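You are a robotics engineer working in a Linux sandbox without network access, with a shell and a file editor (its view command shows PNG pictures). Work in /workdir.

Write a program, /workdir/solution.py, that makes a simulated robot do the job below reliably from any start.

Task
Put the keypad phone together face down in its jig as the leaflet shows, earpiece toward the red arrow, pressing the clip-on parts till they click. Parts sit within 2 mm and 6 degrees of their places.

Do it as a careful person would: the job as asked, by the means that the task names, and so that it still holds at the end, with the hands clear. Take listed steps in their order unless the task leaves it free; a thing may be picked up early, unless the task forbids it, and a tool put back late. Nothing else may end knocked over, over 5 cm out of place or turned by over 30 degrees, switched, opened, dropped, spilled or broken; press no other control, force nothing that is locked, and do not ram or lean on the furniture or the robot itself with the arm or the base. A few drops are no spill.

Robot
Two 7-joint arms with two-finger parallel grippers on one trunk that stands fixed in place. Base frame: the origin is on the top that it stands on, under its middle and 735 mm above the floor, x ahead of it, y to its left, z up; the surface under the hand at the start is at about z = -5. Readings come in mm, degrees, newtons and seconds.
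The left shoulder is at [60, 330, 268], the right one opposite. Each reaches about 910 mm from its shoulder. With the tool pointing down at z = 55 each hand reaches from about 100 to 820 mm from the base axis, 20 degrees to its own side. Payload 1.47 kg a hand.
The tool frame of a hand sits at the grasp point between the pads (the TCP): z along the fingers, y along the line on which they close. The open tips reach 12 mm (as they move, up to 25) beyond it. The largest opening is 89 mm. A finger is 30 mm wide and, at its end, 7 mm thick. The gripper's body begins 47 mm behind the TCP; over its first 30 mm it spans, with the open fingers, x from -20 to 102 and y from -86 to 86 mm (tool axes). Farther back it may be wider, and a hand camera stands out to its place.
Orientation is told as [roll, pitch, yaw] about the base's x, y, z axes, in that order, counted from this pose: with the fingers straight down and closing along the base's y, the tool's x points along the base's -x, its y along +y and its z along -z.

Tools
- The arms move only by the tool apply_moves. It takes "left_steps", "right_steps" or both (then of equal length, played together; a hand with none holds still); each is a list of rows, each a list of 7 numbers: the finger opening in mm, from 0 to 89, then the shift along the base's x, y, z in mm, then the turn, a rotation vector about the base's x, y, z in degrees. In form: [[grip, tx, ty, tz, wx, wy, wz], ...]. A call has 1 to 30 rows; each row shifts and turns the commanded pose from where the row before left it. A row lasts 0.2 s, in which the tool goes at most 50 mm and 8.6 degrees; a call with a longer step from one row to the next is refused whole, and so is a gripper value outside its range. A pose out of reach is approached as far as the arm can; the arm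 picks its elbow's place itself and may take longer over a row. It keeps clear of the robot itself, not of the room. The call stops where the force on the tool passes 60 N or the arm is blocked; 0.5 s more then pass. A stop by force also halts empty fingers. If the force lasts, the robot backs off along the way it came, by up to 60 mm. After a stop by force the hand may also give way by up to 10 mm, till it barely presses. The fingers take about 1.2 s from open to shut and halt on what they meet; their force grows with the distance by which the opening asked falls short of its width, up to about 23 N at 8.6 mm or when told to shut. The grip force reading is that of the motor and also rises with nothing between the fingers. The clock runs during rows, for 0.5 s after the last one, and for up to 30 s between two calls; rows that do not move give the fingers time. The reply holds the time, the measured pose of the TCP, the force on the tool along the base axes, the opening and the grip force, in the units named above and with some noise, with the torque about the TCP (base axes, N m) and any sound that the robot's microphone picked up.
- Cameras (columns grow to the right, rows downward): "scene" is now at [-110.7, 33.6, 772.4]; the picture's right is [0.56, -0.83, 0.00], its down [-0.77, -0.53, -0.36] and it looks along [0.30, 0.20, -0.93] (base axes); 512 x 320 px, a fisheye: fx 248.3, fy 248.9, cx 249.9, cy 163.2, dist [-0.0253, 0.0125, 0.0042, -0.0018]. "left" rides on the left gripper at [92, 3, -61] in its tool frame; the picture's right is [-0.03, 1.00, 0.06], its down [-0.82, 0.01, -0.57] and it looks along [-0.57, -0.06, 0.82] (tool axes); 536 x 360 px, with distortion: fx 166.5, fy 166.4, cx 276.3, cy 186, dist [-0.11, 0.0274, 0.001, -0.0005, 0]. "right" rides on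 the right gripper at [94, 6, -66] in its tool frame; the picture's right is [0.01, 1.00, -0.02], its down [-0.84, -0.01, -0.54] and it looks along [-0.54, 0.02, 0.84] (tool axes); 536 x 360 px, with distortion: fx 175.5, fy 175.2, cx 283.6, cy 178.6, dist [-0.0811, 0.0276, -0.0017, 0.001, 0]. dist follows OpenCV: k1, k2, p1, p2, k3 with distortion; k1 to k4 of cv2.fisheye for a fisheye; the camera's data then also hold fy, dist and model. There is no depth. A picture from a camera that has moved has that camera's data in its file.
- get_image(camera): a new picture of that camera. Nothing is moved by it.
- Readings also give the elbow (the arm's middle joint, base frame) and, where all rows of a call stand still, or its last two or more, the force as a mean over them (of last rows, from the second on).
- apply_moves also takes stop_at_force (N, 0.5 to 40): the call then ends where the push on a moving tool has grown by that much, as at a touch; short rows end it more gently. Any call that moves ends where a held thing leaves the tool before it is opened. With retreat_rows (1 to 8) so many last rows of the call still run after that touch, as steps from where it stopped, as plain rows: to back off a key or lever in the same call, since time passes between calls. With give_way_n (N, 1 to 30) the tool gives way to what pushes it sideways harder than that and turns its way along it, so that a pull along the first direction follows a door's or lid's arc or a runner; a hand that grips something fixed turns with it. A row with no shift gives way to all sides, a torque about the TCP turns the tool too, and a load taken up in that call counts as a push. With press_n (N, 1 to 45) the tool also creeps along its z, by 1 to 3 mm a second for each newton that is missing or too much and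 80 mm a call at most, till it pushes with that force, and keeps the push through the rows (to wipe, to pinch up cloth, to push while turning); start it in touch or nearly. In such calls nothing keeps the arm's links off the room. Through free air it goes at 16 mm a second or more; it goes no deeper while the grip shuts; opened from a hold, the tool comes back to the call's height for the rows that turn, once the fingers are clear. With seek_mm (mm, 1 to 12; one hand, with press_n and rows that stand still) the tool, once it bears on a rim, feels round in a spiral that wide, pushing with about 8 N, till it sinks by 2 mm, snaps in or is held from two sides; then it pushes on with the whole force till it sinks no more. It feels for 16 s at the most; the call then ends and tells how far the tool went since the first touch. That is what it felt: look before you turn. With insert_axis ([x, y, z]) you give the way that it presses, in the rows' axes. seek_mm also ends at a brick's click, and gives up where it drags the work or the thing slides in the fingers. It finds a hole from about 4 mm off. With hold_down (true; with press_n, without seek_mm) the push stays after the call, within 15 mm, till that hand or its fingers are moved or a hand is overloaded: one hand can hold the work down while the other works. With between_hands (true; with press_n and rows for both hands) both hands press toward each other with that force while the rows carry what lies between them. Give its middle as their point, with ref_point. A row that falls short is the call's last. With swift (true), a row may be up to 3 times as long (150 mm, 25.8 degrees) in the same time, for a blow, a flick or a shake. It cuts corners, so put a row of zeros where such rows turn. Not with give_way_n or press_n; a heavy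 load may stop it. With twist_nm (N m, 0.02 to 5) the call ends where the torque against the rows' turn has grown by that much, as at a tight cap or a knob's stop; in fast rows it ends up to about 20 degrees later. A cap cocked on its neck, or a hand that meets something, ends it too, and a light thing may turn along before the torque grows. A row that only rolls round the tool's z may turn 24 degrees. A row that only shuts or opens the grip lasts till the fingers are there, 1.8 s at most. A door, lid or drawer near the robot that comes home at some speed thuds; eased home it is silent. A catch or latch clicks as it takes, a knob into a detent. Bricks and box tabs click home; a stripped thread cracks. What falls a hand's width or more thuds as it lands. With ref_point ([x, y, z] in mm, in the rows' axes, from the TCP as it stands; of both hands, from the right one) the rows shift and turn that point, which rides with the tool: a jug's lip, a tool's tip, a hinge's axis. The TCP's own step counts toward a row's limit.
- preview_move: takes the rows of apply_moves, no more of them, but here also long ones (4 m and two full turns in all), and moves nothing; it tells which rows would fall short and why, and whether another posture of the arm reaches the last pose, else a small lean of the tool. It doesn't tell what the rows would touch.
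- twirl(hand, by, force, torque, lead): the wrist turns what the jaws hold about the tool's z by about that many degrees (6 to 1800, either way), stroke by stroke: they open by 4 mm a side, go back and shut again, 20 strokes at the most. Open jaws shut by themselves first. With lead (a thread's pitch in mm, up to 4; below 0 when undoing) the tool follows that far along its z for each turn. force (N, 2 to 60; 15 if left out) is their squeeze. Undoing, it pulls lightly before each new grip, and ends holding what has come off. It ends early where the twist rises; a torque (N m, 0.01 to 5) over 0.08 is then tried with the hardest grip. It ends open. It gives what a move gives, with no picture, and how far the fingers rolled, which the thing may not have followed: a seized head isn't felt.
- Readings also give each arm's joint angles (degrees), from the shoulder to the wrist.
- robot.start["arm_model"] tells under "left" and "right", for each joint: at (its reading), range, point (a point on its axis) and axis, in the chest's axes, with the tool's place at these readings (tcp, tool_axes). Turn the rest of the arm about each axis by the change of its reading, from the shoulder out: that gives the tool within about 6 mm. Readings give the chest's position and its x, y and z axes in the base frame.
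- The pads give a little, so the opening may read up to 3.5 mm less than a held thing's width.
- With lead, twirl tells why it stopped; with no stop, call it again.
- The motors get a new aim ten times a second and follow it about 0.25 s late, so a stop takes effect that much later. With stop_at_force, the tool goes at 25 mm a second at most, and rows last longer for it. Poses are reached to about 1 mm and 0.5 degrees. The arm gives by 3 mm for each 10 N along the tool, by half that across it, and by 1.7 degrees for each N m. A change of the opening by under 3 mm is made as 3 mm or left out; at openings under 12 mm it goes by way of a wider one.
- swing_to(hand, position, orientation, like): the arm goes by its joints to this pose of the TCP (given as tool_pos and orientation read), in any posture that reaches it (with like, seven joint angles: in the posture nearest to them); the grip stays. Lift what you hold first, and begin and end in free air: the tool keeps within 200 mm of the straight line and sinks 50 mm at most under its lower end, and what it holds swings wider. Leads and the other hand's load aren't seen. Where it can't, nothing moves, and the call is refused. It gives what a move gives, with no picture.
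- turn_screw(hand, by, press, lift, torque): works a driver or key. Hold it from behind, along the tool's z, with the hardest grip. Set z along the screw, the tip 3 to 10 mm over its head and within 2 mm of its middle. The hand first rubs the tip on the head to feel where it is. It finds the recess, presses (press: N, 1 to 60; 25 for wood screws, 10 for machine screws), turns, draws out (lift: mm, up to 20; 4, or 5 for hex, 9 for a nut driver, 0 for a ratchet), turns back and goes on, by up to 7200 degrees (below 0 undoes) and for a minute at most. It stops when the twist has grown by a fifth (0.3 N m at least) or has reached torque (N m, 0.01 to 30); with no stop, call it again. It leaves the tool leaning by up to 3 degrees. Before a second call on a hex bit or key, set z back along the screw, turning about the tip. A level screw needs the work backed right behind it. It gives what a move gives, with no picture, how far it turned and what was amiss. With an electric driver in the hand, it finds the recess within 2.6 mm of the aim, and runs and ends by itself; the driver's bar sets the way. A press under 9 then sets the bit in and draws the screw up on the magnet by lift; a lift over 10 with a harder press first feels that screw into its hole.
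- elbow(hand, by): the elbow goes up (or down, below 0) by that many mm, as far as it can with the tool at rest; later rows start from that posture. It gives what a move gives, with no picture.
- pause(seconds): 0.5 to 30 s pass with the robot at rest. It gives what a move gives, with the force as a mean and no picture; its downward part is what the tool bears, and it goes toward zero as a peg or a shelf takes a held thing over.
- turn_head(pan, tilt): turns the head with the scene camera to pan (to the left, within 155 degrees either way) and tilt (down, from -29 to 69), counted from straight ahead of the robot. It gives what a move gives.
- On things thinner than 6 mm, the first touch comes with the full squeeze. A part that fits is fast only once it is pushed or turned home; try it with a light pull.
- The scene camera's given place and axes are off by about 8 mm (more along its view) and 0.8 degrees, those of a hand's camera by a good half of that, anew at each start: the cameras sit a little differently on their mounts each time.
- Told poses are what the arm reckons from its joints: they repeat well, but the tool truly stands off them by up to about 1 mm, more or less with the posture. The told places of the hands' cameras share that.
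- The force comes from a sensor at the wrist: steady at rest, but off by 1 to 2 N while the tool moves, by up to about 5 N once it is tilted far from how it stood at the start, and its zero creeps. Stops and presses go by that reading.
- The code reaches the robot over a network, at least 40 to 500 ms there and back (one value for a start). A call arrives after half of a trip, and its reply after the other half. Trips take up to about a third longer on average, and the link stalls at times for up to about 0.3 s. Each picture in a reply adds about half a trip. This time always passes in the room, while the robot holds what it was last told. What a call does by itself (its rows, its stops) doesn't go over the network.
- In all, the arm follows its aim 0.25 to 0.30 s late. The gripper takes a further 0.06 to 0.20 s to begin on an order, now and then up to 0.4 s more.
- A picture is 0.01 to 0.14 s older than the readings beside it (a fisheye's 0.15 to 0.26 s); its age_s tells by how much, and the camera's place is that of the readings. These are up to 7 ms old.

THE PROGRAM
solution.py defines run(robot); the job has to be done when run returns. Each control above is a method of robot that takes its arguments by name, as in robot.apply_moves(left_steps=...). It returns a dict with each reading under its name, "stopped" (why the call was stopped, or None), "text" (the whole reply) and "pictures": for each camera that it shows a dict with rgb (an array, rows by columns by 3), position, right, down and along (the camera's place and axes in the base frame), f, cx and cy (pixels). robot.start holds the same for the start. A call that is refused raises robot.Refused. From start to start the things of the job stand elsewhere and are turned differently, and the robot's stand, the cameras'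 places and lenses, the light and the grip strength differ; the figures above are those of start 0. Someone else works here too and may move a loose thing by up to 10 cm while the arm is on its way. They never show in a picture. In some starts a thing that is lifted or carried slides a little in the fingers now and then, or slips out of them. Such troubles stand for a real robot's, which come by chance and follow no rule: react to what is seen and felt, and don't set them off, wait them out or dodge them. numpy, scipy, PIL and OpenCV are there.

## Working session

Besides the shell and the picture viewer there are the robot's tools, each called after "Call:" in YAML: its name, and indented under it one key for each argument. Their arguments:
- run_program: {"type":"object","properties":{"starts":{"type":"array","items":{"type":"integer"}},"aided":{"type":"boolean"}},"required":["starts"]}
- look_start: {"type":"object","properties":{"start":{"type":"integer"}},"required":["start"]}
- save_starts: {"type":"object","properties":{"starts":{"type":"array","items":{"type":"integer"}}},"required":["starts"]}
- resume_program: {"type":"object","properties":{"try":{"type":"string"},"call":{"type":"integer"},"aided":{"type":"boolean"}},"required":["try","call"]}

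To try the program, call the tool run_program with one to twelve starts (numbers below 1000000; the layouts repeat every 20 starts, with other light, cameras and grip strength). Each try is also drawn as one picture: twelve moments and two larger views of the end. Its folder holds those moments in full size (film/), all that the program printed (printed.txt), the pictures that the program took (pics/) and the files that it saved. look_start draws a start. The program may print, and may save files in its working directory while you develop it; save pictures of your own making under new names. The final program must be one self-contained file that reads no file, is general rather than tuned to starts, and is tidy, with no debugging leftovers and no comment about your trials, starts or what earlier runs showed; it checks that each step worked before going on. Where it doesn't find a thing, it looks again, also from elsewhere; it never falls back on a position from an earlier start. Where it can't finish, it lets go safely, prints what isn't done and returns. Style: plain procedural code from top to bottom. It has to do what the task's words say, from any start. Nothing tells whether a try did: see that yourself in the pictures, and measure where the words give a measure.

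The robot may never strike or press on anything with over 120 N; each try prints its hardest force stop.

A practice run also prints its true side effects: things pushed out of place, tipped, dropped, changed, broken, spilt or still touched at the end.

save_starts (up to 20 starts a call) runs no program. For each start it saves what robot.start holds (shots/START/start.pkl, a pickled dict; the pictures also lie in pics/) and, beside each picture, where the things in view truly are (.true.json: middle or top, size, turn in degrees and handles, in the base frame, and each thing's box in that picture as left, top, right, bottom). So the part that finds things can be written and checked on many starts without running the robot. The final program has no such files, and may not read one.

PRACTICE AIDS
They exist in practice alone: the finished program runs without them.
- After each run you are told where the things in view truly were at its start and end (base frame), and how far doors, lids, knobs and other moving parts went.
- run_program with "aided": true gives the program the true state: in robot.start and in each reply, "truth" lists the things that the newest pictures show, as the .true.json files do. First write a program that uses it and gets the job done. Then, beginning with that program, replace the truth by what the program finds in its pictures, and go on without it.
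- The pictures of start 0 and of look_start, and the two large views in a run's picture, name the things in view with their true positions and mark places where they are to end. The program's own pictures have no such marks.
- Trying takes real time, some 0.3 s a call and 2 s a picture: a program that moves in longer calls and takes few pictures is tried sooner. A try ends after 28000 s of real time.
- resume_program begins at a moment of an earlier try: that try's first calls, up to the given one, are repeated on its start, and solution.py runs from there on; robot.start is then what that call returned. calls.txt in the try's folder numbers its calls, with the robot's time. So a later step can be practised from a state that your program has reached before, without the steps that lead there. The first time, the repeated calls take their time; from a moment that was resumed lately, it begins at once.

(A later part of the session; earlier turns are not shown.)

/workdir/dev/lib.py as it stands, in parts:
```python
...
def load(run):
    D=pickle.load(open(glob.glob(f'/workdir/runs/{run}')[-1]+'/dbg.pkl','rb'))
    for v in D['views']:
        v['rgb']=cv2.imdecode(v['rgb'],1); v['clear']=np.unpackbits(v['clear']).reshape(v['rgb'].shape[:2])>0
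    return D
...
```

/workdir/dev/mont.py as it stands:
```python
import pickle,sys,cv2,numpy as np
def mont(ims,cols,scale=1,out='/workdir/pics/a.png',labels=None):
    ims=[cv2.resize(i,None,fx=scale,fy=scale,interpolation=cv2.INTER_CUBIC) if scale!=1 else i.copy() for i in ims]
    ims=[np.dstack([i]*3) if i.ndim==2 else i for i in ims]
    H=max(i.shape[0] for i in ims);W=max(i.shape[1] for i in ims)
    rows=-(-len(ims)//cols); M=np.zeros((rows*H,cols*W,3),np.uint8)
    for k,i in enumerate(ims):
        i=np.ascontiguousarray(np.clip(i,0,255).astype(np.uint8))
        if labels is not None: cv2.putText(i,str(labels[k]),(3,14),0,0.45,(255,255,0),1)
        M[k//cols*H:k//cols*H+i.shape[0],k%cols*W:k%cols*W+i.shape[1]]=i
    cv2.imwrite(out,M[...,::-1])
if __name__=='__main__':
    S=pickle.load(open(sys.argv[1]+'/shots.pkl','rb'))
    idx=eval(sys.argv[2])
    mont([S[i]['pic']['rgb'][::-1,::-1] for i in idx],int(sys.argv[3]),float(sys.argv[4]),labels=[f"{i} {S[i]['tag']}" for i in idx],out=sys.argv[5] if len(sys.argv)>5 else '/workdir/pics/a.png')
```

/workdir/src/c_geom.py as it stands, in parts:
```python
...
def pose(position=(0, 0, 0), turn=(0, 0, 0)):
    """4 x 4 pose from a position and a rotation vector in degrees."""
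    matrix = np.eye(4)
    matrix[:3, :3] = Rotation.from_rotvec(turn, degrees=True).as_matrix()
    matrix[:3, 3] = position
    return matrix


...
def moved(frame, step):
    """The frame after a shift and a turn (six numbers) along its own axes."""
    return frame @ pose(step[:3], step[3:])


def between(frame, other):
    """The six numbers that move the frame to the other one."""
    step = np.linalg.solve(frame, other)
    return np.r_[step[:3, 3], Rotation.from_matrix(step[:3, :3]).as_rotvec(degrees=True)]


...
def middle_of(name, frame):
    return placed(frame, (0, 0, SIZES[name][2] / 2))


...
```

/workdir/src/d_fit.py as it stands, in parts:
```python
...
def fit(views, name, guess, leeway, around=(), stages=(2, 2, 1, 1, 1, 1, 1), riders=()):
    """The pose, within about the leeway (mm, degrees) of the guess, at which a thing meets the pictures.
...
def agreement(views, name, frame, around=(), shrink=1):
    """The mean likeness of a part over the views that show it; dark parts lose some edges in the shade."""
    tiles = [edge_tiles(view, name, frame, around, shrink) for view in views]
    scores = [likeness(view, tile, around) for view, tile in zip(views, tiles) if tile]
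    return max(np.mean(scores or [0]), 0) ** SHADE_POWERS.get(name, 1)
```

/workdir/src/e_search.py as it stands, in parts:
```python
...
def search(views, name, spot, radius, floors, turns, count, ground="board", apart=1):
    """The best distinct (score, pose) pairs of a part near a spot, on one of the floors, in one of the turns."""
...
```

```bash
cd /workdir && cat src/e_search.py src/f_motion.py src/g_look.py; cat /tmp/t.py; cat dev/lib.py; ls runs | tail -40
```

```text
# ---------------------------------------------------------------- searching pictures for a part

def edges_of(rgb):
    """The slopes of the tones, evened out so that strong edges don't drown faint ones."""
    slopes = np.dstack(np.gradient(cv2.GaussianBlur(tones(rgb), (0, 0), 0.6), axis=(0, 1)))
    return slopes / ((slopes ** 2).sum(2, keepdims=True) + 0.001) ** 0.25


def plan_view(view, centre, cells, pitch):
    """Edges in a level square around the centre as a picture shows it, and where it does show it."""
    fine = 3 if pitch > 1.5 else 2
    steps = ((np.arange(cells * fine) + 0.5) / fine - cells / 2) * pitch
    pixels = project(view, centre + np.dstack([*np.meshgrid(steps, steps), np.zeros((len(steps),) * 2)]))
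    layers = np.dstack([view["rgb"], view["clear"]]).astype(np.float32)
    layers = cv2.remap(layers, pixels.astype(np.float32), None, cv2.INTER_LINEAR)
    layers = cv2.resize(layers, (cells, cells), interpolation=cv2.INTER_AREA)
    return edges_of(layers[..., :3]), cv2.erode(layers[..., 3], np.ones((5, 5))) > 0.99


def template(view, name, frame, centre, cells, pitch, ground):
    """Edges of a part as plan_view would show it, and the patch that is worth comparing."""
    eye = view["pose"][:3, 3]

    def to_cells(points):
        spots = eye + (points - eye) * (centre[2] - eye[2]) / (points[..., 2:] - eye[2])
        return ((spots - centre)[..., :2] / pitch + cells / 2) * 3 - 0.5

    labels = draw([(name, frame)], to_cells, eye, (3 * cells,) * 2)
    blur = np.hypot(view["blur"], 0.5) * np.linalg.norm(centre - eye) / view["f"] / pitch
    rgb = PALETTE[np.maximum(labels, 3 * PAINTS.index(ground))]
    rgb = cv2.GaussianBlur(cv2.resize(rgb, (cells, cells), interpolation=cv2.INTER_AREA), (0, 0), blur)
    margin = cv2.getStructuringElement(cv2.MORPH_ELLIPSE, (2 * round(2 + 2 / pitch) + 1,) * 2)
    return edges_of(rgb), cv2.dilate(labels[1::3, 1::3], margin) > 0


def spectra(values, shown, cells):
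    layers = np.dstack([values, (values ** 2).sum(2), np.ones(shown.shape, np.float32)]) * shown[..., None]
    return fft.rfft2(np.moveaxis(layers, 2, 0), (cells, cells))


def match_map(picture, model, patch, cells):
    """For each shift of the template, how much of the picture it explains, and whether enough is in view."""
    valid = cells - len(patch) + 1
    area, shared, seen, expected = fft.irfft2(
        np.stack([picture[-1] * model[-1], (picture[:-2] * model[:-2]).sum(0), picture[-2] * model[-1],
                  picture[-1] * model[-2]]), (cells, cells))[:, :valid, :valid]
    return shared / np.sqrt(np.maximum(np.maximum(seen, 0.5 * expected) * expected, 1e-6)), area > 0.7 * patch.sum()


def search(views, name, spot, radius, floors, turns, count, ground="board", apart=1):
    """The best distinct (score, pose) pairs of a part near a spot, on one of the floors, in one of the turns."""
    length = np.linalg.norm(SIZES[name])
    pitch = np.clip(max(length / 55, radius / 70), 0.7, 3)
    small = int(1.25 * length / pitch) + 10
    cells = fft.next_fast_len(small + int(2 * radius / pitch), real=True)
    pictures, found = {}, []
    for turn in turns:
        body = placed(turn, EDGES[name])
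        rise = 2 * round(np.ptp(body[:, 2]) * 0.4)
        frame = pose(np.r_[spot[:2], floors[0]] - np.r_[middle_of(name, turn)[:2], body[:, 2].min()]) @ turn
        drawings = [template(view, name, frame, np.r_[spot[:2], floors[0] + rise], small, pitch, ground)
                    for view in views]
        drawings = [(spectra(drawn, patch, cells).conj(), patch) for drawn, patch in drawings]
        for floor in floors:
            if floor + rise not in pictures:
                pictures[floor + rise] = [spectra(*plan_view(view, np.r_[spot[:2], floor + rise], cells, pitch), cells)
                                          for view in views]
            scores, shown = np.stack([match_map(picture, *drawing, cells)
                                      for picture, drawing in zip(pictures[floor + rise], drawings)], 1)
            scores = (scores * shown).sum(0) / (0.85 * shown.sum(0) + 0.15 * len(views))
            for _ in range(count):
                _, score, _, peak = cv2.minMaxLoc(scores)
                shift = np.subtract(peak, (cells - small) / 2) * pitch
                found.append((score, pose((*shift, floor - floors[0])) @ frame))
                cv2.circle(scores, peak, int(12 / pitch), 0, -1)
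    best = []
    for score, frame in sorted(found, key=lambda pair: -pair[0]):
        steps = [between(other, frame) for _, other in best]
        if len(best) < count and all(np.linalg.norm(step / (12, 12, 30, 40, 40, 40)) > apart for step in steps):
            best.append((score, frame))
    return best


def right_way_round(views, name, frame, around):
    """Of a pose and the one turned end for end, the one whose markings the pictures show."""
    poses, vote = [frame, frame @ level_pose((0, 0, 0), 180)], 0
    for view in views if STEPS[name]["repeats"] == 360 else []:
        tiles = edge_tiles(view, name, frame, around, 1)
        if tiles:
            this, that = (edges_of(sketch(view, [*around, (name, guess)], tiles))[tiles["clear"]] for guess in poses)
            vote += ((edges_of(tiles["picture"])[tiles["clear"]] - 0.3 * (this + that)) * (this - that)).sum()
    return poses[int(vote < 0)]


# ---------------------------------------------------------------- moving the arms
# A hand's frame lies at its TCP and has the base's axes while roll, pitch and yaw are zero:
# the fingers hang along -z and close along y, and the camera stands toward -x.

SIDES = {"left": 1, "right": -1}
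SHOULDERS = {hand: np.array([60, 330 * side]) for hand, side in SIDES.items()}
NEAREST, FARTHEST = 228, 700
WRIST = (0, 0, 250)
TABLE_Z = -5
ROW_TIME = 0.2
PLAY = np.array([1, 1, 1, 0.5, 0.5, 0.5])


class Trouble(Exception):
    """A step did not go as planned."""


class Missing(Trouble):
    """A part was looked for in vain."""


def tip_reach(opening):
    """How far the finger tips reach beyond the TCP; they swing on 55 mm links."""
    return np.sqrt(55 ** 2 - (opening / 2 - 9.04) ** 2) - 30.04


def hand_pose(cell, hand):
    turn = Rotation.from_euler("xyz", cell["reading"][f"{hand}_orientation"], degrees=True)
    return pose(cell["reading"][f"{hand}_tool_pos"], turn.as_rotvec(degrees=True))


def force_on(cell, hand):
    return np.array(cell["reading"][f"{hand}_force"])


def opening_of(cell, hand):
    return cell["reading"][f"{hand}_grip_width"]


def reach_of(hand, point):
    return np.linalg.norm(point[:2] - SHOULDERS[hand])


def bearing_of(hand, point):
    return np.degrees(np.arctan2(*(point[:2] - SHOULDERS[hand])[::-1]))


def twist_of(hand, frame):
    """The wrist's turn from the middle of its range, which ends near 175 degrees either way."""
    return wrapped(yaw_of(frame) - bearing_of(hand, frame[:3, 3]) - 180)


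def path_to(cell, hand, start, goal, speed):
    """Poses, a row apart, along the straight line to the goal; the wrist turns the way it has room to."""
    turn = wrapped(yaw_of(goal) - yaw_of(start))
    if abs(turn) > 20:
        joint = SIDES[hand] * cell["reading"][f"{hand}_joint angles"][6]
        turn = (twist_of(hand, goal) - joint - wrapped(twist_of(hand, start) - joint)
                + bearing_of(hand, goal[:3, 3]) - bearing_of(hand, start[:3, 3]))
    leans = [between(level_pose((0, 0, 0), yaw_of(frame)), frame)[3:] for frame in (start, goal)]
    shift, lean = goal[:3, 3] - start[:3, 3], leans[1] - leans[0]
    rows = max(np.linalg.norm(shift) / (speed * ROW_TIME), (abs(turn) + np.linalg.norm(lean)) / 8, 1)
    return [level_pose(start[:3, 3] + share * shift, yaw_of(start) + share * turn) @ pose(turn=leans[0] + share * lean)
            for share in np.linspace(0, 1, int(np.ceil(rows)) + 1)[1:]]


def play(cell, hand, poses, **options):
    """Send the steps from pose to pose as the rows of one call."""
    rows = [np.r_[cell["grip"][hand], b[:3, 3] - a[:3, 3],
                  Rotation.from_matrix(b[:3, :3] @ a[:3, :3].T).as_rotvec(degrees=True)].tolist()
            for a, b in zip(poses, poses[1:])]
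    reply = cell["reading"] = cell["robot"].apply_moves(**{f"{hand}_steps": rows}, **options)
    cell["clicks"] += "snap" in reply["text"] or "click" in reply["text"]
    cell["aim"][hand] = hand_pose(cell, hand)
    return reply


def back_off(cell, hand, start, goal):
    """Leave the way to a goal that is out of reach: toward its start or, if that hasn't helped, to an easier pose."""
    here, retreat = hand_pose(cell, hand), start
    if any(hand == other and np.linalg.norm(between(spot, goal)) < 8 for other, spot in cell["barred"]):
        reach = reach_of(hand, here[:3, 3])
        outward = (here[:2, 3] - SHOULDERS[hand]) / reach * np.clip(450 - reach, -50, 50)
        retreat = level_pose(here[:3, 3] + (*outward, 25), yaw_of(here))
    cell["barred"].append((hand, goal))
    play(cell, hand, [here, *path_to(cell, hand, here, retreat, 70)[:5]], stop_at_force=8)


def follow(cell, hand, path, touch=None):
    """Go through the poses. With a touch force (N), stop at a touch and tell whether there was one."""
    for first in range(0, len(path), 30):
        poses = [cell["aim"][hand], *path[first:first + 30]]
        reply = play(cell, hand, poses, **({"stop_at_force": touch} if touch else {}))
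        aim, reached = poses[-1], hand_pose(cell, hand)
        touched = bool(reply["stopped"]) and "as much as was asked" in reply["text"]
        if touched:
            line = aim[:3, 3] - poses[0][:3, 3]
            share = np.clip((reached[:3, 3] - poses[0][:3, 3]) @ line / (line @ line + 1e-9), 0, 1)
            aim = moved(poses[0], share * between(poses[0], aim))
        elif reply["stopped"]:
            raise Trouble(reply["stopped"])
        elif "out of reach" in reply["text"] and np.linalg.norm(between(aim, reached)) > 3:
            back_off(cell, hand, poses[0], path[-1])
            raise Trouble(f"the {hand} hand fell short of its aim")
        # The arm misses its aim within its play; gentle descents learn by how much, other moves only what is beyond.
        miss = between(aim, reached) * (np.linalg.norm(force_on(cell, hand)) < 5)
        cell["aim"][hand] = moved(aim, miss - np.clip(miss, -PLAY, PLAY) * (0.6 if touch else 1))
        if touched:
            return True
    return False


def move(cell, hand, goal, speed=200, touch=None, rest=0):
    """Go straight to the goal at a speed in mm/s, and stand still there for so many rows."""
    return follow(cell, hand, path_to(cell, hand, cell["aim"][hand], goal, speed) + [goal] * rest, touch)


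def raised(frame, by):
    return pose((0, 0, by)) @ frame


def at_level(frame, z):
    return raised(frame, z - frame[2, 3])


def set_grip(cell, hand, opening):
    cell["grip"][hand] = float(np.clip(opening, 0, 89))
    move(cell, hand, cell["aim"][hand])


def straighten(cell, hand, safe):
    """Swing an arm that has twisted out of its upright plane back into it, so that its elbow keeps off the walls."""
    _, lean, upper, bend, lower, wrist, _ = cell["reading"][f"{hand}_joint angles"]
    drift, here = max(abs(upper), abs(lower)), cell["aim"][hand]
    if drift < 20:
        return
    # The hand sags on the way, the more so the farther the arm has to swing.
    over = at_level(here, max(here[2, 3], safe + 0.7 * (drift - 15)))
    move(cell, hand, over)
    like = [-SIDES[hand] * bearing_of(hand, over[:3, 3]), lean * np.cos(np.radians(upper)), 0, bend, 0, abs(wrist),
            SIDES[hand] * twist_of(hand, over)]
    try:
        cell["reading"] = cell["robot"].swing_to(
            hand=hand, position=over[:3, 3].tolist(), like=[float(angle) for angle in like],
            orientation=Rotation.from_matrix(over[:3, :3]).as_euler("xyz", degrees=True).tolist())
    except cell["robot"].Refused:
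        print(f"The {hand} arm has no room to straighten here.")
    say("straighten", hand, round(upper), round(lower), "->", np.round(cell["reading"][f"{hand}_joint angles"])[[2, 4]], between(over, hand_pose(cell, hand))[:3].round(1), cell["reading"]["stopped"] or "") if drift > 40 or cell["reading"]["stopped"] else 0  #D
    cell["aim"][hand] = hand_pose(cell, hand)
    move(cell, hand, here, 60, rest=1)


def hop(cell, hand, goal):
    """Take the empty hand to the goal over the top of everything on the bench; long ways go in legs."""
    start = cell["aim"][hand]
    safe = cell["floor"] + 48 + tip_reach(min(opening_of(cell, hand), cell["grip"][hand]))
    if start[2, 3] < safe - 3:
        move(cell, hand, at_level(start, safe), 60)
    over = at_level(goal, max(safe, goal[2, 3]))
    for legs in range(int(np.linalg.norm((goal - start)[:2, 3]) / 170) + 1, 0, -1):
        path = path_to(cell, hand, cell["aim"][hand], over, 200) + [over, over]
        follow(cell, hand, np.array_split(path, legs)[0])
        straighten(cell, hand, safe)
    if goal[2, 3] < safe:
        move(cell, hand, goal, 40, rest=1)


def park(cell, hand):
    """Take the hand up and to its own side, out of the other one's way; across the trunk it has no room to rise."""
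    here = cell["aim"][hand]
    if here[2, 3] < 170:
        hop(cell, hand, level_pose((320, 0, 170), 180) if SIDES[hand] * here[1, 3] < -100 else at_level(here, 170))
    hop(cell, hand, level_pose((420, 20 + 460 * SIDES[hand], 370), 160 * SIDES[hand]))


def use(cell, hand):
    """Let this hand work; the other one makes room first."""
    if cell["working"] not in (None, hand):
        park(cell, cell["working"])
        cell["checked"] = None
    cell["working"], cell["floor"] = hand, cell["floors"].get(hand, cell["floor"])
    if "jig" in cell["places"]:
        cell["places"]["jig"] = at_level(cell["places"]["jig"], cell["floor"])


# ---------------------------------------------------------------- pictures and calibration

LIKELY, SURE, PLAIN = 0.58, 0.72, 0.88


def gripper_boxes(opening):
    """The lowest and the highest corners of boxes that hold the fingers and the gripper's body."""
    half, tip = opening / 2, -tip_reach(opening)
    boxes = [(15, half, half + 7.5, 0, 9), (15, half, half + 13, 8, 44), (19, half - 3, half + 22, 39, 62),
             (22, -1, 90, 58, 75)]
    return [((-width, min(side * inner, side * outer), tip + low), (width, max(side * inner, side * outer), tip + high))
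            for width, inner, outer, low, high in boxes for side in (-1, 1)]


def finger_mask(view, hand, opening, margin):
    """The pixels of a hand camera that the gripper leaves free."""
    mask = np.ones(view["rgb"].shape[:2], np.uint8)
    for low, high in gripper_boxes(opening):
        corners = list(product(*zip(np.subtract(low, margin), np.add(high, margin))))
        cv2.fillConvexPoly(mask, cv2.convexHull(np.round(project(view, placed(hand, corners))).astype(np.int32)), 0)
    return cv2.erode(mask, np.ones((3, 3), np.uint8)) > 0


def take_view(cell, hand):
    """A picture from a hand's camera, with its place corrected by the calibration."""
    picture = cell["robot"].get_image(camera=hand)["pictures"][hand]
    told = pose(picture["position"], Rotation.from_matrix(
        np.column_stack([picture["right"], picture["down"], picture["along"]])).as_rotvec(degrees=True))
    view = {key: picture[key] for key in ("rgb", "f", "fy", "cx", "cy", "dist", "model")}
    view.update(pose=moved(told, cell["mount"].get(hand, np.zeros(6))), blur=cell["blur"][hand])
    margin = 0.3 if hand in cell["mount"] else 6
    view["clear"] = finger_mask(view, hand_pose(cell, hand), opening_of(cell, hand), margin)
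    view.update(told=told, hand=hand, tool=hand_pose(cell, hand), opening=opening_of(cell, hand)); keep(view)  #D
    return view


def turns_about_z(step, span=360, base=np.eye(4)):
    return [level_pose((0, 0, 0), yaw) @ base for yaw in np.arange(-span / 2, span / 2, step)]


def best_of(found):
    return max(found, key=lambda pair: pair[0])


def assembly(cell, without=None):
    """The jig and the parts that sit in it, as (name, pose) pairs."""
    return [(name, cell["places"]["jig"] @ frame) for name, frame in others(cell["seated"], without)]


def fit_jig(cell, views, guess, leeway, stages, nearby=()):
    """The (agreement, pose) of the jig near a guess. It is pale, so the largest part on top may vouch for it."""
    parts = others(cell["seated"], "jig")
    small, large = ([(name, guess @ frame) for name, frame in parts if (name in HOSTS) == host] for host in (0, 1))
    jig = fit(views, "jig", guess, leeway, [*small, *nearby], stages, large)
    poses = {name: jig @ frame for name, frame in cell["seated"].items()}
    scores = [agreement(views, name, poses[name], [*others(poses, name), *nearby])
              for name, _ in [("jig", jig), *large[-1:]]]
    return max(scores[0], np.mean(scores)), jig


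def spot_jig(cell, view, spot):
    """The best (agreement, pose) of the jig about a spot, going by its own looks or by the largest part on top."""
    found = []
    for name in {"jig", [name for name in cell["seated"] if name in HOSTS][-1]}:
        seat = cell["seated"][name]
        for _, frame in search([view], name, spot, 160, [cell["floor"] + seat[2, 3]], turns_about_z(3), 6):
            guess = frame @ np.linalg.inv(seat)
            found.append(fit_jig(cell, [view], guess, (9, 9, 12, 0.3, 0.3, 5), (3, 3, 2, 2, 1, 1)))
    return best_of(found)


def find_jig(cell, hand):
    """Look for the jig from high up, from one place after another."""
    found, cell["grip"][hand] = [], 89
    for x, y, yaw in [(340, 0, 90), (300, 0, 180), (340, 0, 270), (360, 150, 90), (360, -150, 270)]:
        hop(cell, hand, level_pose((x, y, 170), yaw * SIDES[hand] if y == 0 else yaw))
        found.append(spot_jig(cell, take_view(cell, hand), np.array([x, y])))
        say("find_jig", round(found[-1][0], 2), off("jig", found[-1][1]))  #D
        if found[-1][0] > SURE:
            break
    score, jig = best_of(found)
    if score < LIKELY:
        raise Trouble("the jig is nowhere to be seen")
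    return jig


def solve_mount(views, jigs, jig):
    """The camera's offset on its bracket and the jig's pose that make all views of the jig agree."""
    values, leeway = np.zeros(12), (9, 9, 15, 1, 1, 1, 20, 20, 0.001, 0.002, 0.002, 5)
    for repeat in range(4):
        marks = [edge_marks({**view, "pose": moved(view["pose"], values[:6])}, "jig",
                            moved(jig, values[6:]) if repeat else seen) for view, seen in zip(views, jigs)]
        for _ in range(2):
            values = robust_step(lambda v: np.concatenate([
                mark_errors(mark, moved(jig, v[6:]), {**view, "pose": moved(view["pose"], v[:6])})
                for view, mark in zip(views, marks) if mark]), values, leeway)
    return values[:6], moved(jig, values[6:])


def calibrate(cell, hand):
    """Feel the height of the jig, then learn from views all round it how the hand's camera really sits."""
    use(cell, hand)
    jig = find_jig(cell, hand)
    over = level_pose((*jig[:2, 3], cell["floor"] + 65), yaw_of(cell["aim"][hand]))
    cell["grip"][hand] = 20
    hop(cell, hand, over)
    if not move(cell, hand, raised(over, -45), 10, touch=3):
        raise Trouble("the jig isn't where it was seen")
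    move(cell, hand, raised(cell["aim"][hand], 2), 10)
    move(cell, hand, raised(cell["aim"][hand], -5), 2.5, touch=2.5)
    cell["floor"] = cell["floors"][hand] = hand_pose(cell, hand)[2, 3] - tip_reach(opening_of(cell, hand)) - PLATE
    move(cell, hand, over, 60)
    cell["grip"][hand] = 89

    views, jigs = [], []
    for turn, ahead, height in [(90, 35, 70), (90, 45, 130), (180, 10, 70), (180, 40, 110), (270, 35, 70),
                                (270, 0, 110), (15, 10, 70)]:
        spot = level_pose((*jig[:2, 3], cell["floor"] + height), turn * SIDES[hand]) @ pose((ahead, 0, 0))
        hop(cell, hand, spot)
        view = take_view(cell, hand)
        guess = search([view], "jig", jig[:3, 3], 30, [jig[2, 3]], turns_about_z(2, 8, jig), 1)[0][1]
        seen = fit([view], "jig", guess, (9, 9, 9, 0.5, 0.5, 3), stages=(4, 4, 3, 2, 2))
        say("   cal", round(agreement([view], "jig", seen, shrink=2), 2), off("jig", guess)) if agreement([view], "jig", seen, shrink=2) < 0.8 else 0  #D
        if agreement([view], "jig", seen, shrink=2) > SURE:
            views.append(view)
            jigs.append(seen)
    if len(views) < 5:
        raise Trouble(f"the {hand} camera doesn't see the jig well enough")
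    mount, jig = solve_mount(views, jigs, level_pose((*jig[:2, 3], cell["floor"]), yaw_of(jig)))
    views = [{**view, "pose": moved(view["pose"], mount)} for view in views]
    cell["mount"][hand], cell["places"]["jig"] = mount, level_pose(jig[:3, 3], yaw_of(jig))
    cell["blur"][hand] = min(np.arange(0.4, 1.7, 0.2), key=lambda blur: sum(
        edge_marks({**view, "blur": blur}, "jig", jig)["noise"] for view in views[1:4:2]))
    say("calibrated", hand, mount, "f", round(views[0]["f"]), "blur", round(cell["blur"][hand], 1), "jig", off("jig", jig), "floor", round(cell["floor"], 1))  #D
    say("   per view", *[between(jig, fit([v], "jig", jig, (3, 3, .001, .001, .001, 3), stages=(1, 1)))[[0, 1, 5]] for v in views])  #D


def sweep(cell, hand, outward):
    """Views of this hand's half of the bench."""
    use(cell, hand)
    views, cell["grip"][hand] = [], 89
    for aside in (100, 205, 310) if outward else (250, 145, 40):
        spot = placed(cell["bench"], (-SIDES[hand] * aside, 10, 125))
        while reach_of(hand, spot) < NEAREST + 15:
            spot[0] += 5
        hop(cell, hand, level_pose(spot, yaw_of(cell["bench"]) + 90 + SIDES[hand] * (90 if outward else -90)))
        views.append(take_view(cell, hand))
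    return views
exec(open('/workdir/dev/lib.py').read())
import re
os.makedirs('/workdir/runs/000_small514',exist_ok=True); os.system('cp /tmp/small514.pkl /workdir/runs/000_small514/dbg.pkl; head -60 /workdir/runs/055_start514/printed.txt > /workdir/runs/000_small514/printed.txt')
for f in sorted(glob.glob('/workdir/runs/0[045]*/printed.txt')):
    if '055' in f: continue
    ms=list(re.finditer(r'\[(\d+) v(\d+)\].*SLID (\[.*?\])',open(f).read()))
    if not ms: continue
    D=load(f.split('/')[-2])
    for m in ms:
        n,i=int(m.group(1)),int(m.group(2)); v=D['views'][i]; S=v['scene']; name,slid=S[-1]
        d=np.array(m.group(3)[1:-1].split(),float); firm=slid@np.linalg.inv(moved(np.eye(4),d))
        r=[(kw,r) for k,nm,kw,r in D['log'] if k<=n and nm=='apply_moves'][-1]; hand='left' if 'left_steps' in r[0] else 'right'
        tool=hand_pose({'reading':r[1]},hand); held=np.linalg.solve(tool,firm); along=np.abs(held[0,:2]); out=[]
        for xs,ps in [(3,3),(1.5,8),(3,8)]:
            s=fit([v],name,firm,(*(xs*along+.1),3,*(ps*along[::-1]+.3),.1),S[:-1],(3,2,2,1,1,1))
            out+=[round(agreement([v],name,s,S[:-1]),2),between(firm,s)[:5].round(1)]
        print(f[-15:-12],name,round(agreement([v],name,firm,S[:-1]),2),round(agreement([v],name,slid,S[:-1]),2),d[:5],'|',*out)
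D=load('000_small514'); c=state(D,455); n='earpiece'; seat=seat_of(c,n)
for V in (D['views'][27:29],D['views'][29:31],D['views'][27:31]):
  out=[]
  for t in (0,90,-90,180):
    F=seat@pose(turn=(t,0,0)); F=pose(middle_of(n,seat)-middle_of(n,F)+(0,0,.8*(t%180>0)))@F
    best=max(((agreement(V,n,G,assembly(c)),G) for G in [fit(V,n,pose(seat[:3,1]*dy)@F,(1,1,.5,3,3,3),assembly(c),(1,1,1)) for dy in (-1.5,0,1.5)]),key=lambda p:p[0])
    out+=[t,round(best[0],2),placed(np.linalg.inv(seat),middle_of(n,best[1])).round(1)]
  print(*out)
import sys,glob,pickle,time,json,os
os.environ.setdefault('OMP_NUM_THREADS','1'); os.environ.setdefault('OPENBLAS_NUM_THREADS','1')
sys.path.insert(0,'/workdir/dev')
for _f in sorted(glob.glob('/workdir/src/*.py')): exec(compile(open(_f).read(),_f,'exec'))
from mont import mont
import geo
cv2.setNumThreads(1)
np.set_printoptions(precision=2,suppress=True,linewidth=170)
TN={'jig':'phone jig','circuit board':'green circuit board','battery':'small battery','back cover':'orange back cover'}
def true_pose(T,n):
    t=T[TN.get(n,n)]; return level_pose([*t['centre'][:2],t['foot_top_z'][0]],t['yaw'])
def mkview(p,blur=0.7):
    v={k:p[k] for k in('rgb','f','fy','cx','cy','dist','model')}; P=np.eye(4); P[:3,:3]=geo.camR(p); P[:3,3]=p['position']
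    v['pose']=P; v['blur']=blur; v['clear']=np.ones(p['rgb'].shape[:2],bool); return v
def overlay(view,name,frame,around=(),N=400,marks=True,gain=1.3,margin=12,lines=True):
    px=project(view,placed(frame,EDGES[name]))
    px=np.clip(px,0,[536,360]); lo=px.min(0)-margin; hi=px.max(0)+margin; k=N/(hi-lo).max(); lo=(lo+hi)/2-N/k/2
    im=cv2.warpAffine(view['rgb'],np.array([[k,0,-k*lo[0]],[0,k,-k*lo[1]]]),(N,N),flags=cv2.INTER_CUBIC)
    cl=cv2.warpAffine(view['clear'].astype(np.uint8),np.array([[k,0,-k*lo[0]],[0,k,-k*lo[1]]]),(N,N))
    im=np.clip(im*gain,0,255).astype(np.uint8); im[cl==0]=im[cl==0]*0.8+np.array([0,0,50])
    if lines:
        lab=draw([*around,(name,frame)],lambda p:(project(view,p)-lo)*k,view['pose'][:3,3],np.array([N,N]))
        e=(lab!=np.roll(lab,1,0))|(lab!=np.roll(lab,1,1)); o=cv2.dilate((lab>=OWN).astype(np.uint8),np.ones((3,3)))>0
        im[e&o]=im[e&o]*0.4+np.array([0,150,150]); im[e&~o]=im[e&~o]*0.6+np.array([90,0,90])
    m=edge_marks(view,name,frame,around) if marks and lines else None
    if m:
        a=project(view,placed(frame,m['points']))
        for p,q,w in zip(a,m['pixels'],m['weights']):
            s=np.linalg.norm(w[1])
            if s>2: cv2.line(im,tuple(((p-lo)*k).astype(int)),tuple(((p-lo)*k+(q-p)*25).astype(int)),(255,0,0) if s>5 else (255,255,0),1)
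    return np.ascontiguousarray(im[::-1,::-1])
exec(compile(open('/workdir/dev/debug.py').read(),'debug','exec'))
def load(run):
    D=pickle.load(open(glob.glob(f'/workdir/runs/{run}')[-1]+'/dbg.pkl','rb'))
    for v in D['views']:
        v['rgb']=cv2.imdecode(v['rgb'],1); v['clear']=np.unpackbits(v['clear']).reshape(v['rgb'].shape[:2])>0
    return D
def state(D,call):
    s=[s for s in D['states'] if s[0]<=call][-1]; return pickle.loads(s[2])
044_start108
044_start110
044_start112
044_start115
044_start119
045_start200
045_start201
045_start204
045_start206
045_start211
045_start217
046_start211
047_start302
047_start305
047_start307
047_start309
047_start313
047_start314
047_start316
047_start318
048_start318
049_start402
049_start406
049_start407
049_start411
049_start416
049_start418
050_start500
050_start501
050_start503
050_start504
050_start505
050_start509
050_start513
050_start514
051_start509
052_start402
053_start514
054_start509
055_start514
```

```bash
cd /workdir && sed -i "s#glob.glob('/workdir/runs/0\[045\]\*/printed.txt')#glob.glob('/workdir/runs/000_small514/printed.txt')+glob.glob('/workdir/runs/04[3-9]*/printed.txt')+glob.glob('/workdir/runs/05[0-4]*/printed.txt')#; s#^os.makedirs.*##" /tmp/t.py && time python3 /tmp/t.py
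```

```text
Traceback (most recent call last):
  File "/tmp/t.py", line 8, in <module>
    D=load(f.split('/')[-2])
  File "<string>", line 36, in load
cv2.error: OpenCV(4.12.0) /io/opencv/modules/imgcodecs/src/loadsave.cpp:1268: error: (-215:Assertion failed) buf.checkVector(1, CV_8U) > 0 in function 'imdecode_'


real	0m0.767s
user	0m0.504s
sys	0m0.154s
```

```bash
cd /workdir && python3 - <<'E'
s=open('dev/lib.py').read()
s=s.replace("        v['rgb']=cv2.imdecode","        if v['rgb'].ndim==3: continue\n        v['rgb']=cv2.imdecode")
open('dev/lib.py','w').write(s)
E
time python3 /tmp/t.py
```

```text
514 earpiece 0.66 0.95 [ 0.9 -3.8  2.8 -2.2 -0.8] | 0.86 [ 0.2  2.7 -3.7  2.9  0. ] 0.88 [ 0.1  1.6 -2.7  1.   0. ] 0.86 [ 0.1  2.8 -3.9  1.5  0. ]
201 rear frame 0.35 0.87 [-0.1  0.  -4.6  0.  -0. ] | 0.86 [-0.1 -0.  -4.6  0.  -0.1] 0.86 [-0.1  0.  -4.6  0.   0. ] 0.86 [-0.1  0.  -4.6  0.   0. ]
305 rear frame 0.72 0.86 [ 0.1 -0.   1.3 -1.5 -0.1] | 0.87 [ 0.1 -0.   1.3 -1.6 -0.2] 0.86 [ 0.1 -0.   1.3 -1.5 -0.1] 0.86 [ 0.1 -0.   1.3 -1.5 -0.1]
407 red call key 0.56 0.89 [-2.5  0.1 -1.   0.4 -3.5] | 0.89 [-2.3  0.  -0.9  0.  -3.5] 0.88 [-0.7 -0.   0.5  0.  -5.9] 0.87 [-3.   0.  -1.5  0.  -0.6]
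500 display 0.31 0.75 [-0.5 -0.3  2.9  2.1 -0.2] | 0.76 [-0.4 -0.6  3.2  1.9 -0.3] 0.76 [-0.4 -0.5  3.1  2.  -0.3] 0.75 [-0.4 -0.6  3.2  1.9 -0.2]
501 rear frame 0.71 0.86 [-0.1  0.  -1.4  2.1  0.6] | 0.84 [-0.1  0.  -1.5  2.3  0.1] 0.85 [-0.1  0.1 -1.5  2.2  0.3] 0.85 [-0.1  0.  -1.5  2.3  0.2]
513 round menu key 0.37 0.88 [ 2.9  0.2 -4.7  3.  -1.9] | 0.87 [ 1.9 -0.1 -3.6  0.1 -3.1] 0.88 [ 2.5 -0.1 -4.1  0.2 -2.8] 0.93 [ 4.3 -0.1 -5.4  0.1 -6. ]
513 earpiece 0.68 0.95 [ 0.2 -4.4  2.8 -0.6  3.5] | 0.94 [-0.1 -2.5  1.   0.9  0. ] 0.95 [-0.1 -1.2 -0.1  2.   0.1] 0.94 [-0.1 -2.9  1.4  0.7  0. ]
0 0.31 [-0.4 -1.4  4.7] 90 0.32 [-0.7  0.1  4.6] -90 0.57 [-0.6  0.   5. ] 180 0.64 [-0.6  1.3  3.1]
0 0.35 [-0.5 -1.6  3.2] 90 0.57 [-0.1  2.   3.5] -90 0.47 [-0.5  0.9  3.5] 180 0.52 [-0.5 -0.2  3.4]
0 0.34 [-0.2 -2.   3.1] 90 0.38 [-0.4  2.3  2.6] -90 0.52 [-0.6  0.9  4. ] 180 0.56 [-0.3 -0.2  4.4]
real	0m12.221s
user	0m11.156s
sys	0m0.372s
```

```bash
cd /workdir && cat > /tmp/t2.py <<'E'
exec(open('/workdir/dev/lib.py').read())
import re
for f in sorted(glob.glob('/workdir/runs/000_small514/printed.txt')+glob.glob('/workdir/runs/04[3-9]*/printed.txt')+glob.glob('/workdir/runs/05[0-4]*/printed.txt')):
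    txt=open(f).read()
    ms=list(re.finditer(r'\[(\d+) v(\d+)\].*SLID (\[.*?\])',txt))
    if not ms: continue
    D=load(f.split('/')[-2])
    for m in ms:
        n,i=int(m.group(1)),int(m.group(2)); v=D['views'][i]; S=v['scene']; name,slid=S[-1]
        d=np.array(m.group(3)[1:-1].split(),float); firm=slid@np.linalg.inv(moved(np.eye(4),d)); out=[]
        for l in (.15,.3,.6):
            s=fit([v],name,firm,(l,l,l,3*l,3*l,.1),S[:-1],(3,2,2,1,1,1))
            out+=[round(agreement([v],name,s,S[:-1]),2),between(firm,s)[:5].round(1)]
        ray=middle_of(name,slid)-v['pose'][:3,3]; ray/=np.linalg.norm(ray)
        s=pose(-ray*(ray@(slid-firm)[:3,3]))@slid
        out+=['proj',round(agreement([v],name,s,S[:-1]),2),between(firm,s)[:5].round(1)]
        print(f[-24:-12],name,round(agreement([v],name,firm,S[:-1]),2),round(agreement([v],name,slid,S[:-1]),2),d[:5],'|',*out)
        print('\n'.join('      '+l[:130] for l in txt[m.end():].split('\n')[1:6]))
E
python3 /tmp/t2.py
```

```text
000_small514 earpiece 0.66 0.95 [ 0.9 -3.8  2.8 -2.2 -0.8] | 0.9 [ 0.3 -0.4 -0.4  0.2 -0. ] 0.93 [ 0.5 -0.5 -0.5  0.1 -0.2] 0.93 [ 0.6 -0.5 -0.5  0.2 -0.5] proj 0.93 [ 0.9 -0.7 -0.6 -2.2 -0.8]
      [451 v26]   dab [0. 0.] [ 0.1 -0.   5.9  0.1] 9.2
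      [459 v28]   near 0.36 [332.4  25.9  29.7 -88.    5. ]
      [459 v28] locate earpiece left 0.51 [278.7  43.6  25.2 -90.1   8. ] foot 18.35  jig 0.86 [-0.4  0.1 -0.   0.1]
      [463 v30]   near 0.3 [278.9  43.2  24.7 -90.7   5.5]
      [463 v30] locate earpiece left 0.68 [ 211.6  110.1   18.  -154.1   59.8] foot 12.0 0.5 jig 0.88 [ 0.1 -0.4  0.5  0. ]
045_start201 rear frame 0.35 0.87 [-0.1  0.  -4.6  0.  -0. ] | 0.47 [-0.2  0.4 -0.3  1.1 -0.2] 0.66 [ 0.6  0.6 -0.9  3.1 -1.6] 0.82 [ 0.   0.7 -4.4 -1.4  0.1] proj 0.76 [-0.  -2.3 -2.5  0.  -0. ]
      [563 v82]   dab [0. 0.] [ 1.  -0.4  1.5 -0.3] 1.5
      [569 v84] locate rear frame right 0.94 [322.2 -41.9  31.6 -84.7   0.2] foot 22.27  jig 0.82 [ 0.2  0.2 -0.  -0. ]
      [569 v84]   sits? [ 0.16  0.56  1.47 -0.    0.   -0.22]
      [572 v84]   pat [0.4 0.1 1.4]
      [585 v84] SOUND heard: snap
047_start305 rear frame 0.72 0.86 [ 0.1 -0.   1.3 -1.5 -0.1] | 0.84 [ 0.1 -0.1  1.2 -1.5 -0.1] 0.85 [ 0.1 -0.   1.3 -1.5 -0.3] 0.85 [ 0.1 -0.   1.3 -1.5 -0.2] proj 0.85 [ 0.1  0.6  0.7 -1.5 -0.1]
      [835 v118]   dab [0. 0.] [ 0.2  0.2  1.8 -0.2] 1.5
      [842 v120] locate rear frame right 0.94 [ 0.7 -0.2  0.3 -0.6  0.3  0. ] foot 22.31  jig 0.87 [-0.1  0.2 -0.2 -0.2]
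      [842 v120]   sits? [-0.16 -0.01  1.51 -0.   -0.   -0.14]
      [845 v120]   pat [-0.3 -0.2  1.7]
      [855 v120] SOUND heard: snap
049_start407 red call key 0.56 0.89 [-2.5  0.1 -1.   0.4 -3.5] | 0.81 [-0.5 -0.   0.5  0.  -0.4] 0.85 [-0.5 -0.   0.6  0.1 -1.9] 0.87 [-0.6 -0.   0.6  0.2 -4.3] proj 0.87 [-0.6  0.1  0.7  0.4 -3.5]
      [159 v31]   dab [0. 0.] [-0.2  0.6  0.7 -0.3] 0.5
      [170 v33]   near 0.94 [286.5  22.4  24.9 -92.1  11.5]
      [170 v33] locate red call key left 0.94 [286.5  22.4  24.9 -92.1  11.5] foot 16.29  jig 0.91 [ 0.8  0.7  0.7 -0. ]
      [170 v33]   sits? [  1.73   0.02   0.29   1.25 -11.48  -1.28]
      [170 v33] lay out red call key left cost 8 width 12 depth 4.3 tilt 1
050_start500 display 0.31 0.75 [-0.5 -0.3  2.9  2.1 -0.2] | 0.76 [-0.5  0.8  1.2  0.9  0.4] 0.79 [-0.6  0.6  1.6  0.9  0.7] 0.75 [-0.5  0.3  2.3  2.4 -0.1] proj 0.8 [-0.5  1.3  1.4  2.1 -0.2]
      [382 v57]   dab [0. 0.] [-0.6  0.6  3.6  0.1] 2.9
      [384 v57]   dab [0. 0.] [-0.1 -0.2  3.8  0.1] 2.9
      [386 v57]   dab [0.2 0.2] [-0.3  0.9  3.6  0.1] 2.9
      [388 v57]   dab [0.2 0.2] [ 0.3 -0.3  3.9 -0.4] 2.9
      [390 v57]   dab [-0.2  0.3] [-0.1  0.7  3.8  0.1] 2.9
050_start501 rear frame 0.71 0.86 [-0.1  0.  -1.4  2.1  0.6] | 0.8 [-0.3  0.3 -0.9  1.   0.5] 0.85 [-0.1  0.  -1.4  2.2  0.6] 0.86 [-0.1  0.1 -1.4  2.1  0.8] proj 0.85 [-0.1 -0.7 -0.7  2.1  0.6]
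      [715 v108]   dab [0. 0.] [ 0.2 -0.7  1.5 -0.2] 1.5
      [721 v110] locate rear frame left 0.93 [410.1  77.4  31.3 -56.6   0.3] foot 22.13  jig 0.70 [ 0.1 -0.1 -0.3 -0. ]
      [721 v110]   sits? [ 0.73  0.49  0.53 -0.   -0.   -0.28]
      [724 v110]   pat [-0.3  0.4  1.8]
      [739 v110] SOUND heard: snap
050_start513 round menu key 0.37 0.88 [ 2.9  0.2 -4.7  3.  -1.9] | 0.46 [-0.1  0.1 -0.2 -0.1  0.1] 0.81 [-0.7 -0.3 -1.1  0.3  1.3] 0.88 [-0.6 -0.1 -1.7  1.9  1.2] proj 0.86 [-0.9  0.1 -0.9  3.  -1.9]
      [299 v47]   dab [0. 0.] [-0.9  0.2  3.9 -0.1] 0.0
      [301 v47]   dab [0.1 0. ] [ 0.1  0.3  2.1 -0.1] 0.0
      [303 v47]   dab [ 0.  -0.2] [-0.1 -0.   1.8  0.4] 0.0
      [305 v47]   dab [ 0.5 -0.2] [-0.2 -0.1  2.1 -0.1] 0.0
      [307 v47]   dab [ 0.6 -0.1] [ 0.6 -0.6  1.8 -0.1] 0.0
050_start513 earpiece 0.68 0.95 [ 0.2 -4.4  2.8 -0.6  3.5] | 0.91 [ 0.  -0.4 -0.5  0.2 -0.1] 0.95 [-0.2 -0.7 -0.7  0.7  0.2] 0.96 [-0.6 -0.8 -0.7  1.3  1.6] proj 0.94 [-0.  -0.9 -0.8 -0.6  3.5]
      [567 v91]   dab [0. 0.] [ 0.3 -0.5  6.4  0.1] 10.6
      [569 v91]   dab [0. 0.] [ 0.4 -0.2  6.5  0.1] 10.6
      [577 v93] locate earpiece left 0.9 [392.5 -28.8  21.4 -84.    1.3] foot 20.79  jig 0.78 [ 0.4 -0.3 -0.4 -0.3]
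      [577 v93]   sits? [-0.95  4.16  2.59 -0.   -0.    1.21]
      [577 v93] push earpiece left [5. 6.] cost 41
```

```bash
cd /workdir && python3 - <<'E'
import glob,re,collections
S=collections.defaultdict(list)
for f in sorted(glob.glob('runs/04[5-9]*/printed.txt')+glob.glob('runs/05[0-4]*/printed.txt')):
    cur=None;first=False
    for l in open(f):
        m=re.search(r'== (.*)',l)
        if m: cur=m.group(1)
        if 'sight' in l: first=True
        m=re.search(r'dab .*\] (-?[\d.]+)$',l)
        if m and first: S[cur].append(float(m.group(1))); first=False
for k,v in S.items(): print(k,sorted(v)[:2],sorted(v)[len(v)//2],sorted(v)[-8:])
E
```

```text
front shell [0.0, 0.0] 0.0 [0.0, 0.0, 0.0, 0.0, 0.0, 0.0, 0.0, 0.0]
red call key [0.0, 0.0] 1.6 [1.9, 2.0, 2.0, 2.0, 2.1, 2.1, 2.1, 2.2]
green call key [0.0, 0.0] 1.7 [1.8, 1.9, 1.9, 2.0, 2.0, 2.0, 2.1, 2.1]
round menu key [0.0, 0.0] 0.0 [0.0, 0.0, 0.0, 0.0, 0.0, 0.0, 0.0, 0.0]
keypad [0.0, 1.1] 2.3 [2.5, 2.5, 2.5, 2.6, 2.6, 2.6, 2.6, 2.8]
display [0.0, 0.0] 0.0 [0.0, 0.1, 0.1, 0.1, 0.1, 0.2, 0.3, 2.9]
earpiece [5.9, 6.0] 6.3 [6.5, 6.5, 6.6, 6.6, 6.6, 6.6, 7.0, 10.6]
circuit board [0.0, 0.0] 1.5 [1.8, 1.8, 1.8, 1.9, 1.9, 1.9, 2.0, 2.0]
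ringer speaker [1.5, 1.5] 1.5 [1.5, 1.5, 1.5, 1.5, 1.5, 1.5, 1.5, 1.5]
camera [1.5, 1.5] 1.5 [1.5, 1.5, 1.5, 1.5, 1.5, 1.5, 1.5, 1.5]
rear frame [1.5, 1.5] 1.5 [1.5, 1.5, 1.5, 1.5, 1.5, 1.5, 1.5, 1.5]
battery [1.5, 1.5] 1.5 [1.5, 1.5, 1.5, 1.5, 1.5, 1.5, 1.5, 1.5]
back cover [1.5, 1.5] 1.5 [1.5, 1.5, 1.5, 1.5, 1.5, 1.5, 1.5, 1.5]
```

```bash
cd /workdir && for r in runs/049* runs/050* runs/053* runs/047*; do echo -n "$r: "; awk '/== earpiece/{f=1} /== circuit/{f=0} f' $r/printed.txt | grep -E 'dab|sits' | sed 's/\[[0-9]* v[0-9]*\] *//' | head -4 | cut -c1-60 | tr '\n' '|'; echo; done
```

```text
runs/049_start402: dab [0. 0.] [0.4 0.1 0.4 0. ] 6.2|sits? [ 0.18  0.46 -0.   -0.    0.    0.28]|
runs/049_start406: dab [0. 0.] [ 0.4 -0.1  2.   0.2] 6.5|sits? [ 0.06 -0.19  0.    0.    0.   -1.  ]|
runs/049_start407: dab [0. 0.] [ 0.3 -0.3  0.2 -0.1] 6.3|sits? [ 0.13 -0.48 -0.   -0.    0.    1.3 ]|
runs/049_start411: dab [0. 0.] [ 0.5 -0.5  0.5  0.2] 6.6|sits? [ 0.22  0.28 -0.    0.    0.    0.29]|
runs/049_start416: dab [0. 0.] [ 0.2  0.1  3.2 -0.1] 6.2|sits? [ 0.03 -0.55  0.    0.   -0.   -0.61]|
runs/049_start418: dab [0. 0.] [ 0.3 -0.2  0.2 -0.2] 6.2|sits? [-0.07  0.13 -0.   -0.    0.    0.43]|
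runs/050_start500: dab [0. 0.] [ 0.6  0.6  2.3 -0. ] 6.3|dab [0. 0.] [-0.4  0.1  0.6 -0. ] 6.3|sits? [-0.28 -0.23  0.6  -0.01 -0.   -0.25]|
runs/050_start501: dab [0. 0.] [ 0.3 -0.3  0.2  0.1] 6.6|sits? [-0.19  0.06  0.29 -0.    0.    0.39]|
runs/050_start503: dab [0. 0.] [ 0.4  0.3  0.5 -0.2] 6.4|sits? [-0.18  0.18 -0.   -0.   -0.    0.16]|
runs/050_start504: dab [0. 0.] [-0.1  0.6  1.1  0.2] 7.0|dab [0. 0.] [-0.   0.6  0.9 -0.3] 7.0|dab [0. 0.] [ 0.  -0.6  1.   0.3] 7.0|dab [0. 0.] [ 0.3  0.4  0.9 -0.2] 7.0|
runs/050_start505: dab [0. 0.] [0.  0.5 2.3 0.1] 6.3|dab [0. 0.] [ 0.2  0.1  1.7 -0.4] 6.3|sits? [-0.43  0.16 -0.    0.    0.    0.4 ]|
runs/050_start509: dab [0. 0.] [ 0.   0.6  0.7 -0. ] 6.5|sits? [-0.29 -0.03 -0.   -0.    0.    0.45]|
runs/050_start513: dab [0. 0.] [ 0.3 -0.5  6.4  0.1] 10.6|dab [0. 0.] [ 0.4 -0.2  6.5  0.1] 10.6|sits? [-0.95  4.16  2.59 -0.   -0.    1.21]|sits? [-1.2   4.96  1.87 -0.   -0.    2.74]|
runs/050_start514: dab [0. 0.] [-0.3 -0.1  1.   0.2] 6.4|sits? [ 0.37 -0.67  1.67  0.    0.    0.69]|
runs/053_start514: 
runs/047_start302: dab [0. 0.] [ 0.3  0.2  1.8 -0.1] 6.2|sits? [-0.46 -0.63  1.12 -0.    0.    0.49]|
runs/047_start305: dab [0. 0.] [ 0.5 -0.2  1.2 -0.2] 6.1|dab [0. 0.] [ 0.2 -0.3  0.8 -0.2] 6.1|sits? [ 0.25  0.07 -0.   -0.   -0.    0.53]|
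runs/047_start307: dab [0. 0.] [ 0.1 -0.3  0.3  0. ] 6.2|sits? [ 0.12  0.05 -0.   -0.   -0.   -0.36]|
runs/047_start309: dab [0. 0.] [-0.4 -0.3  0.7 -0.2] 6.6|sits? [ 0.57 -0.67  2.52 -0.    0.   -0.36]|
runs/047_start313: dab [0. 0.] [-0.1 -0.1  1.1  0. ] 6.3|sits? [ 0.05  0.17 -0.    0.   -0.   -0.14]|
runs/047_start314: dab [0. 0.] [-0.1  0.2  1.7 -0.2] 6.3|sits? [ 0.06 -0.66  2.05 -0.    0.   -0.58]|
runs/047_start316: dab [0. 0.] [-0.  -0.2 -0.1 -0.1] 6.0|sits? [ 0.5  -0.62  0.    0.    0.   -0.09]|
runs/047_start318: dab [0. 0.] [-0.6  0.2  1.  -0.2] 6.4|dab [0. 0.] [-0.6  0.2  1.1 -0.2] 6.4|dab [0. 0.] [0.2 0.6 1.5 0.3] 6.4|dab [0. 0.] [-0.  -0.5  1.1 -0.2] 6.4|
```

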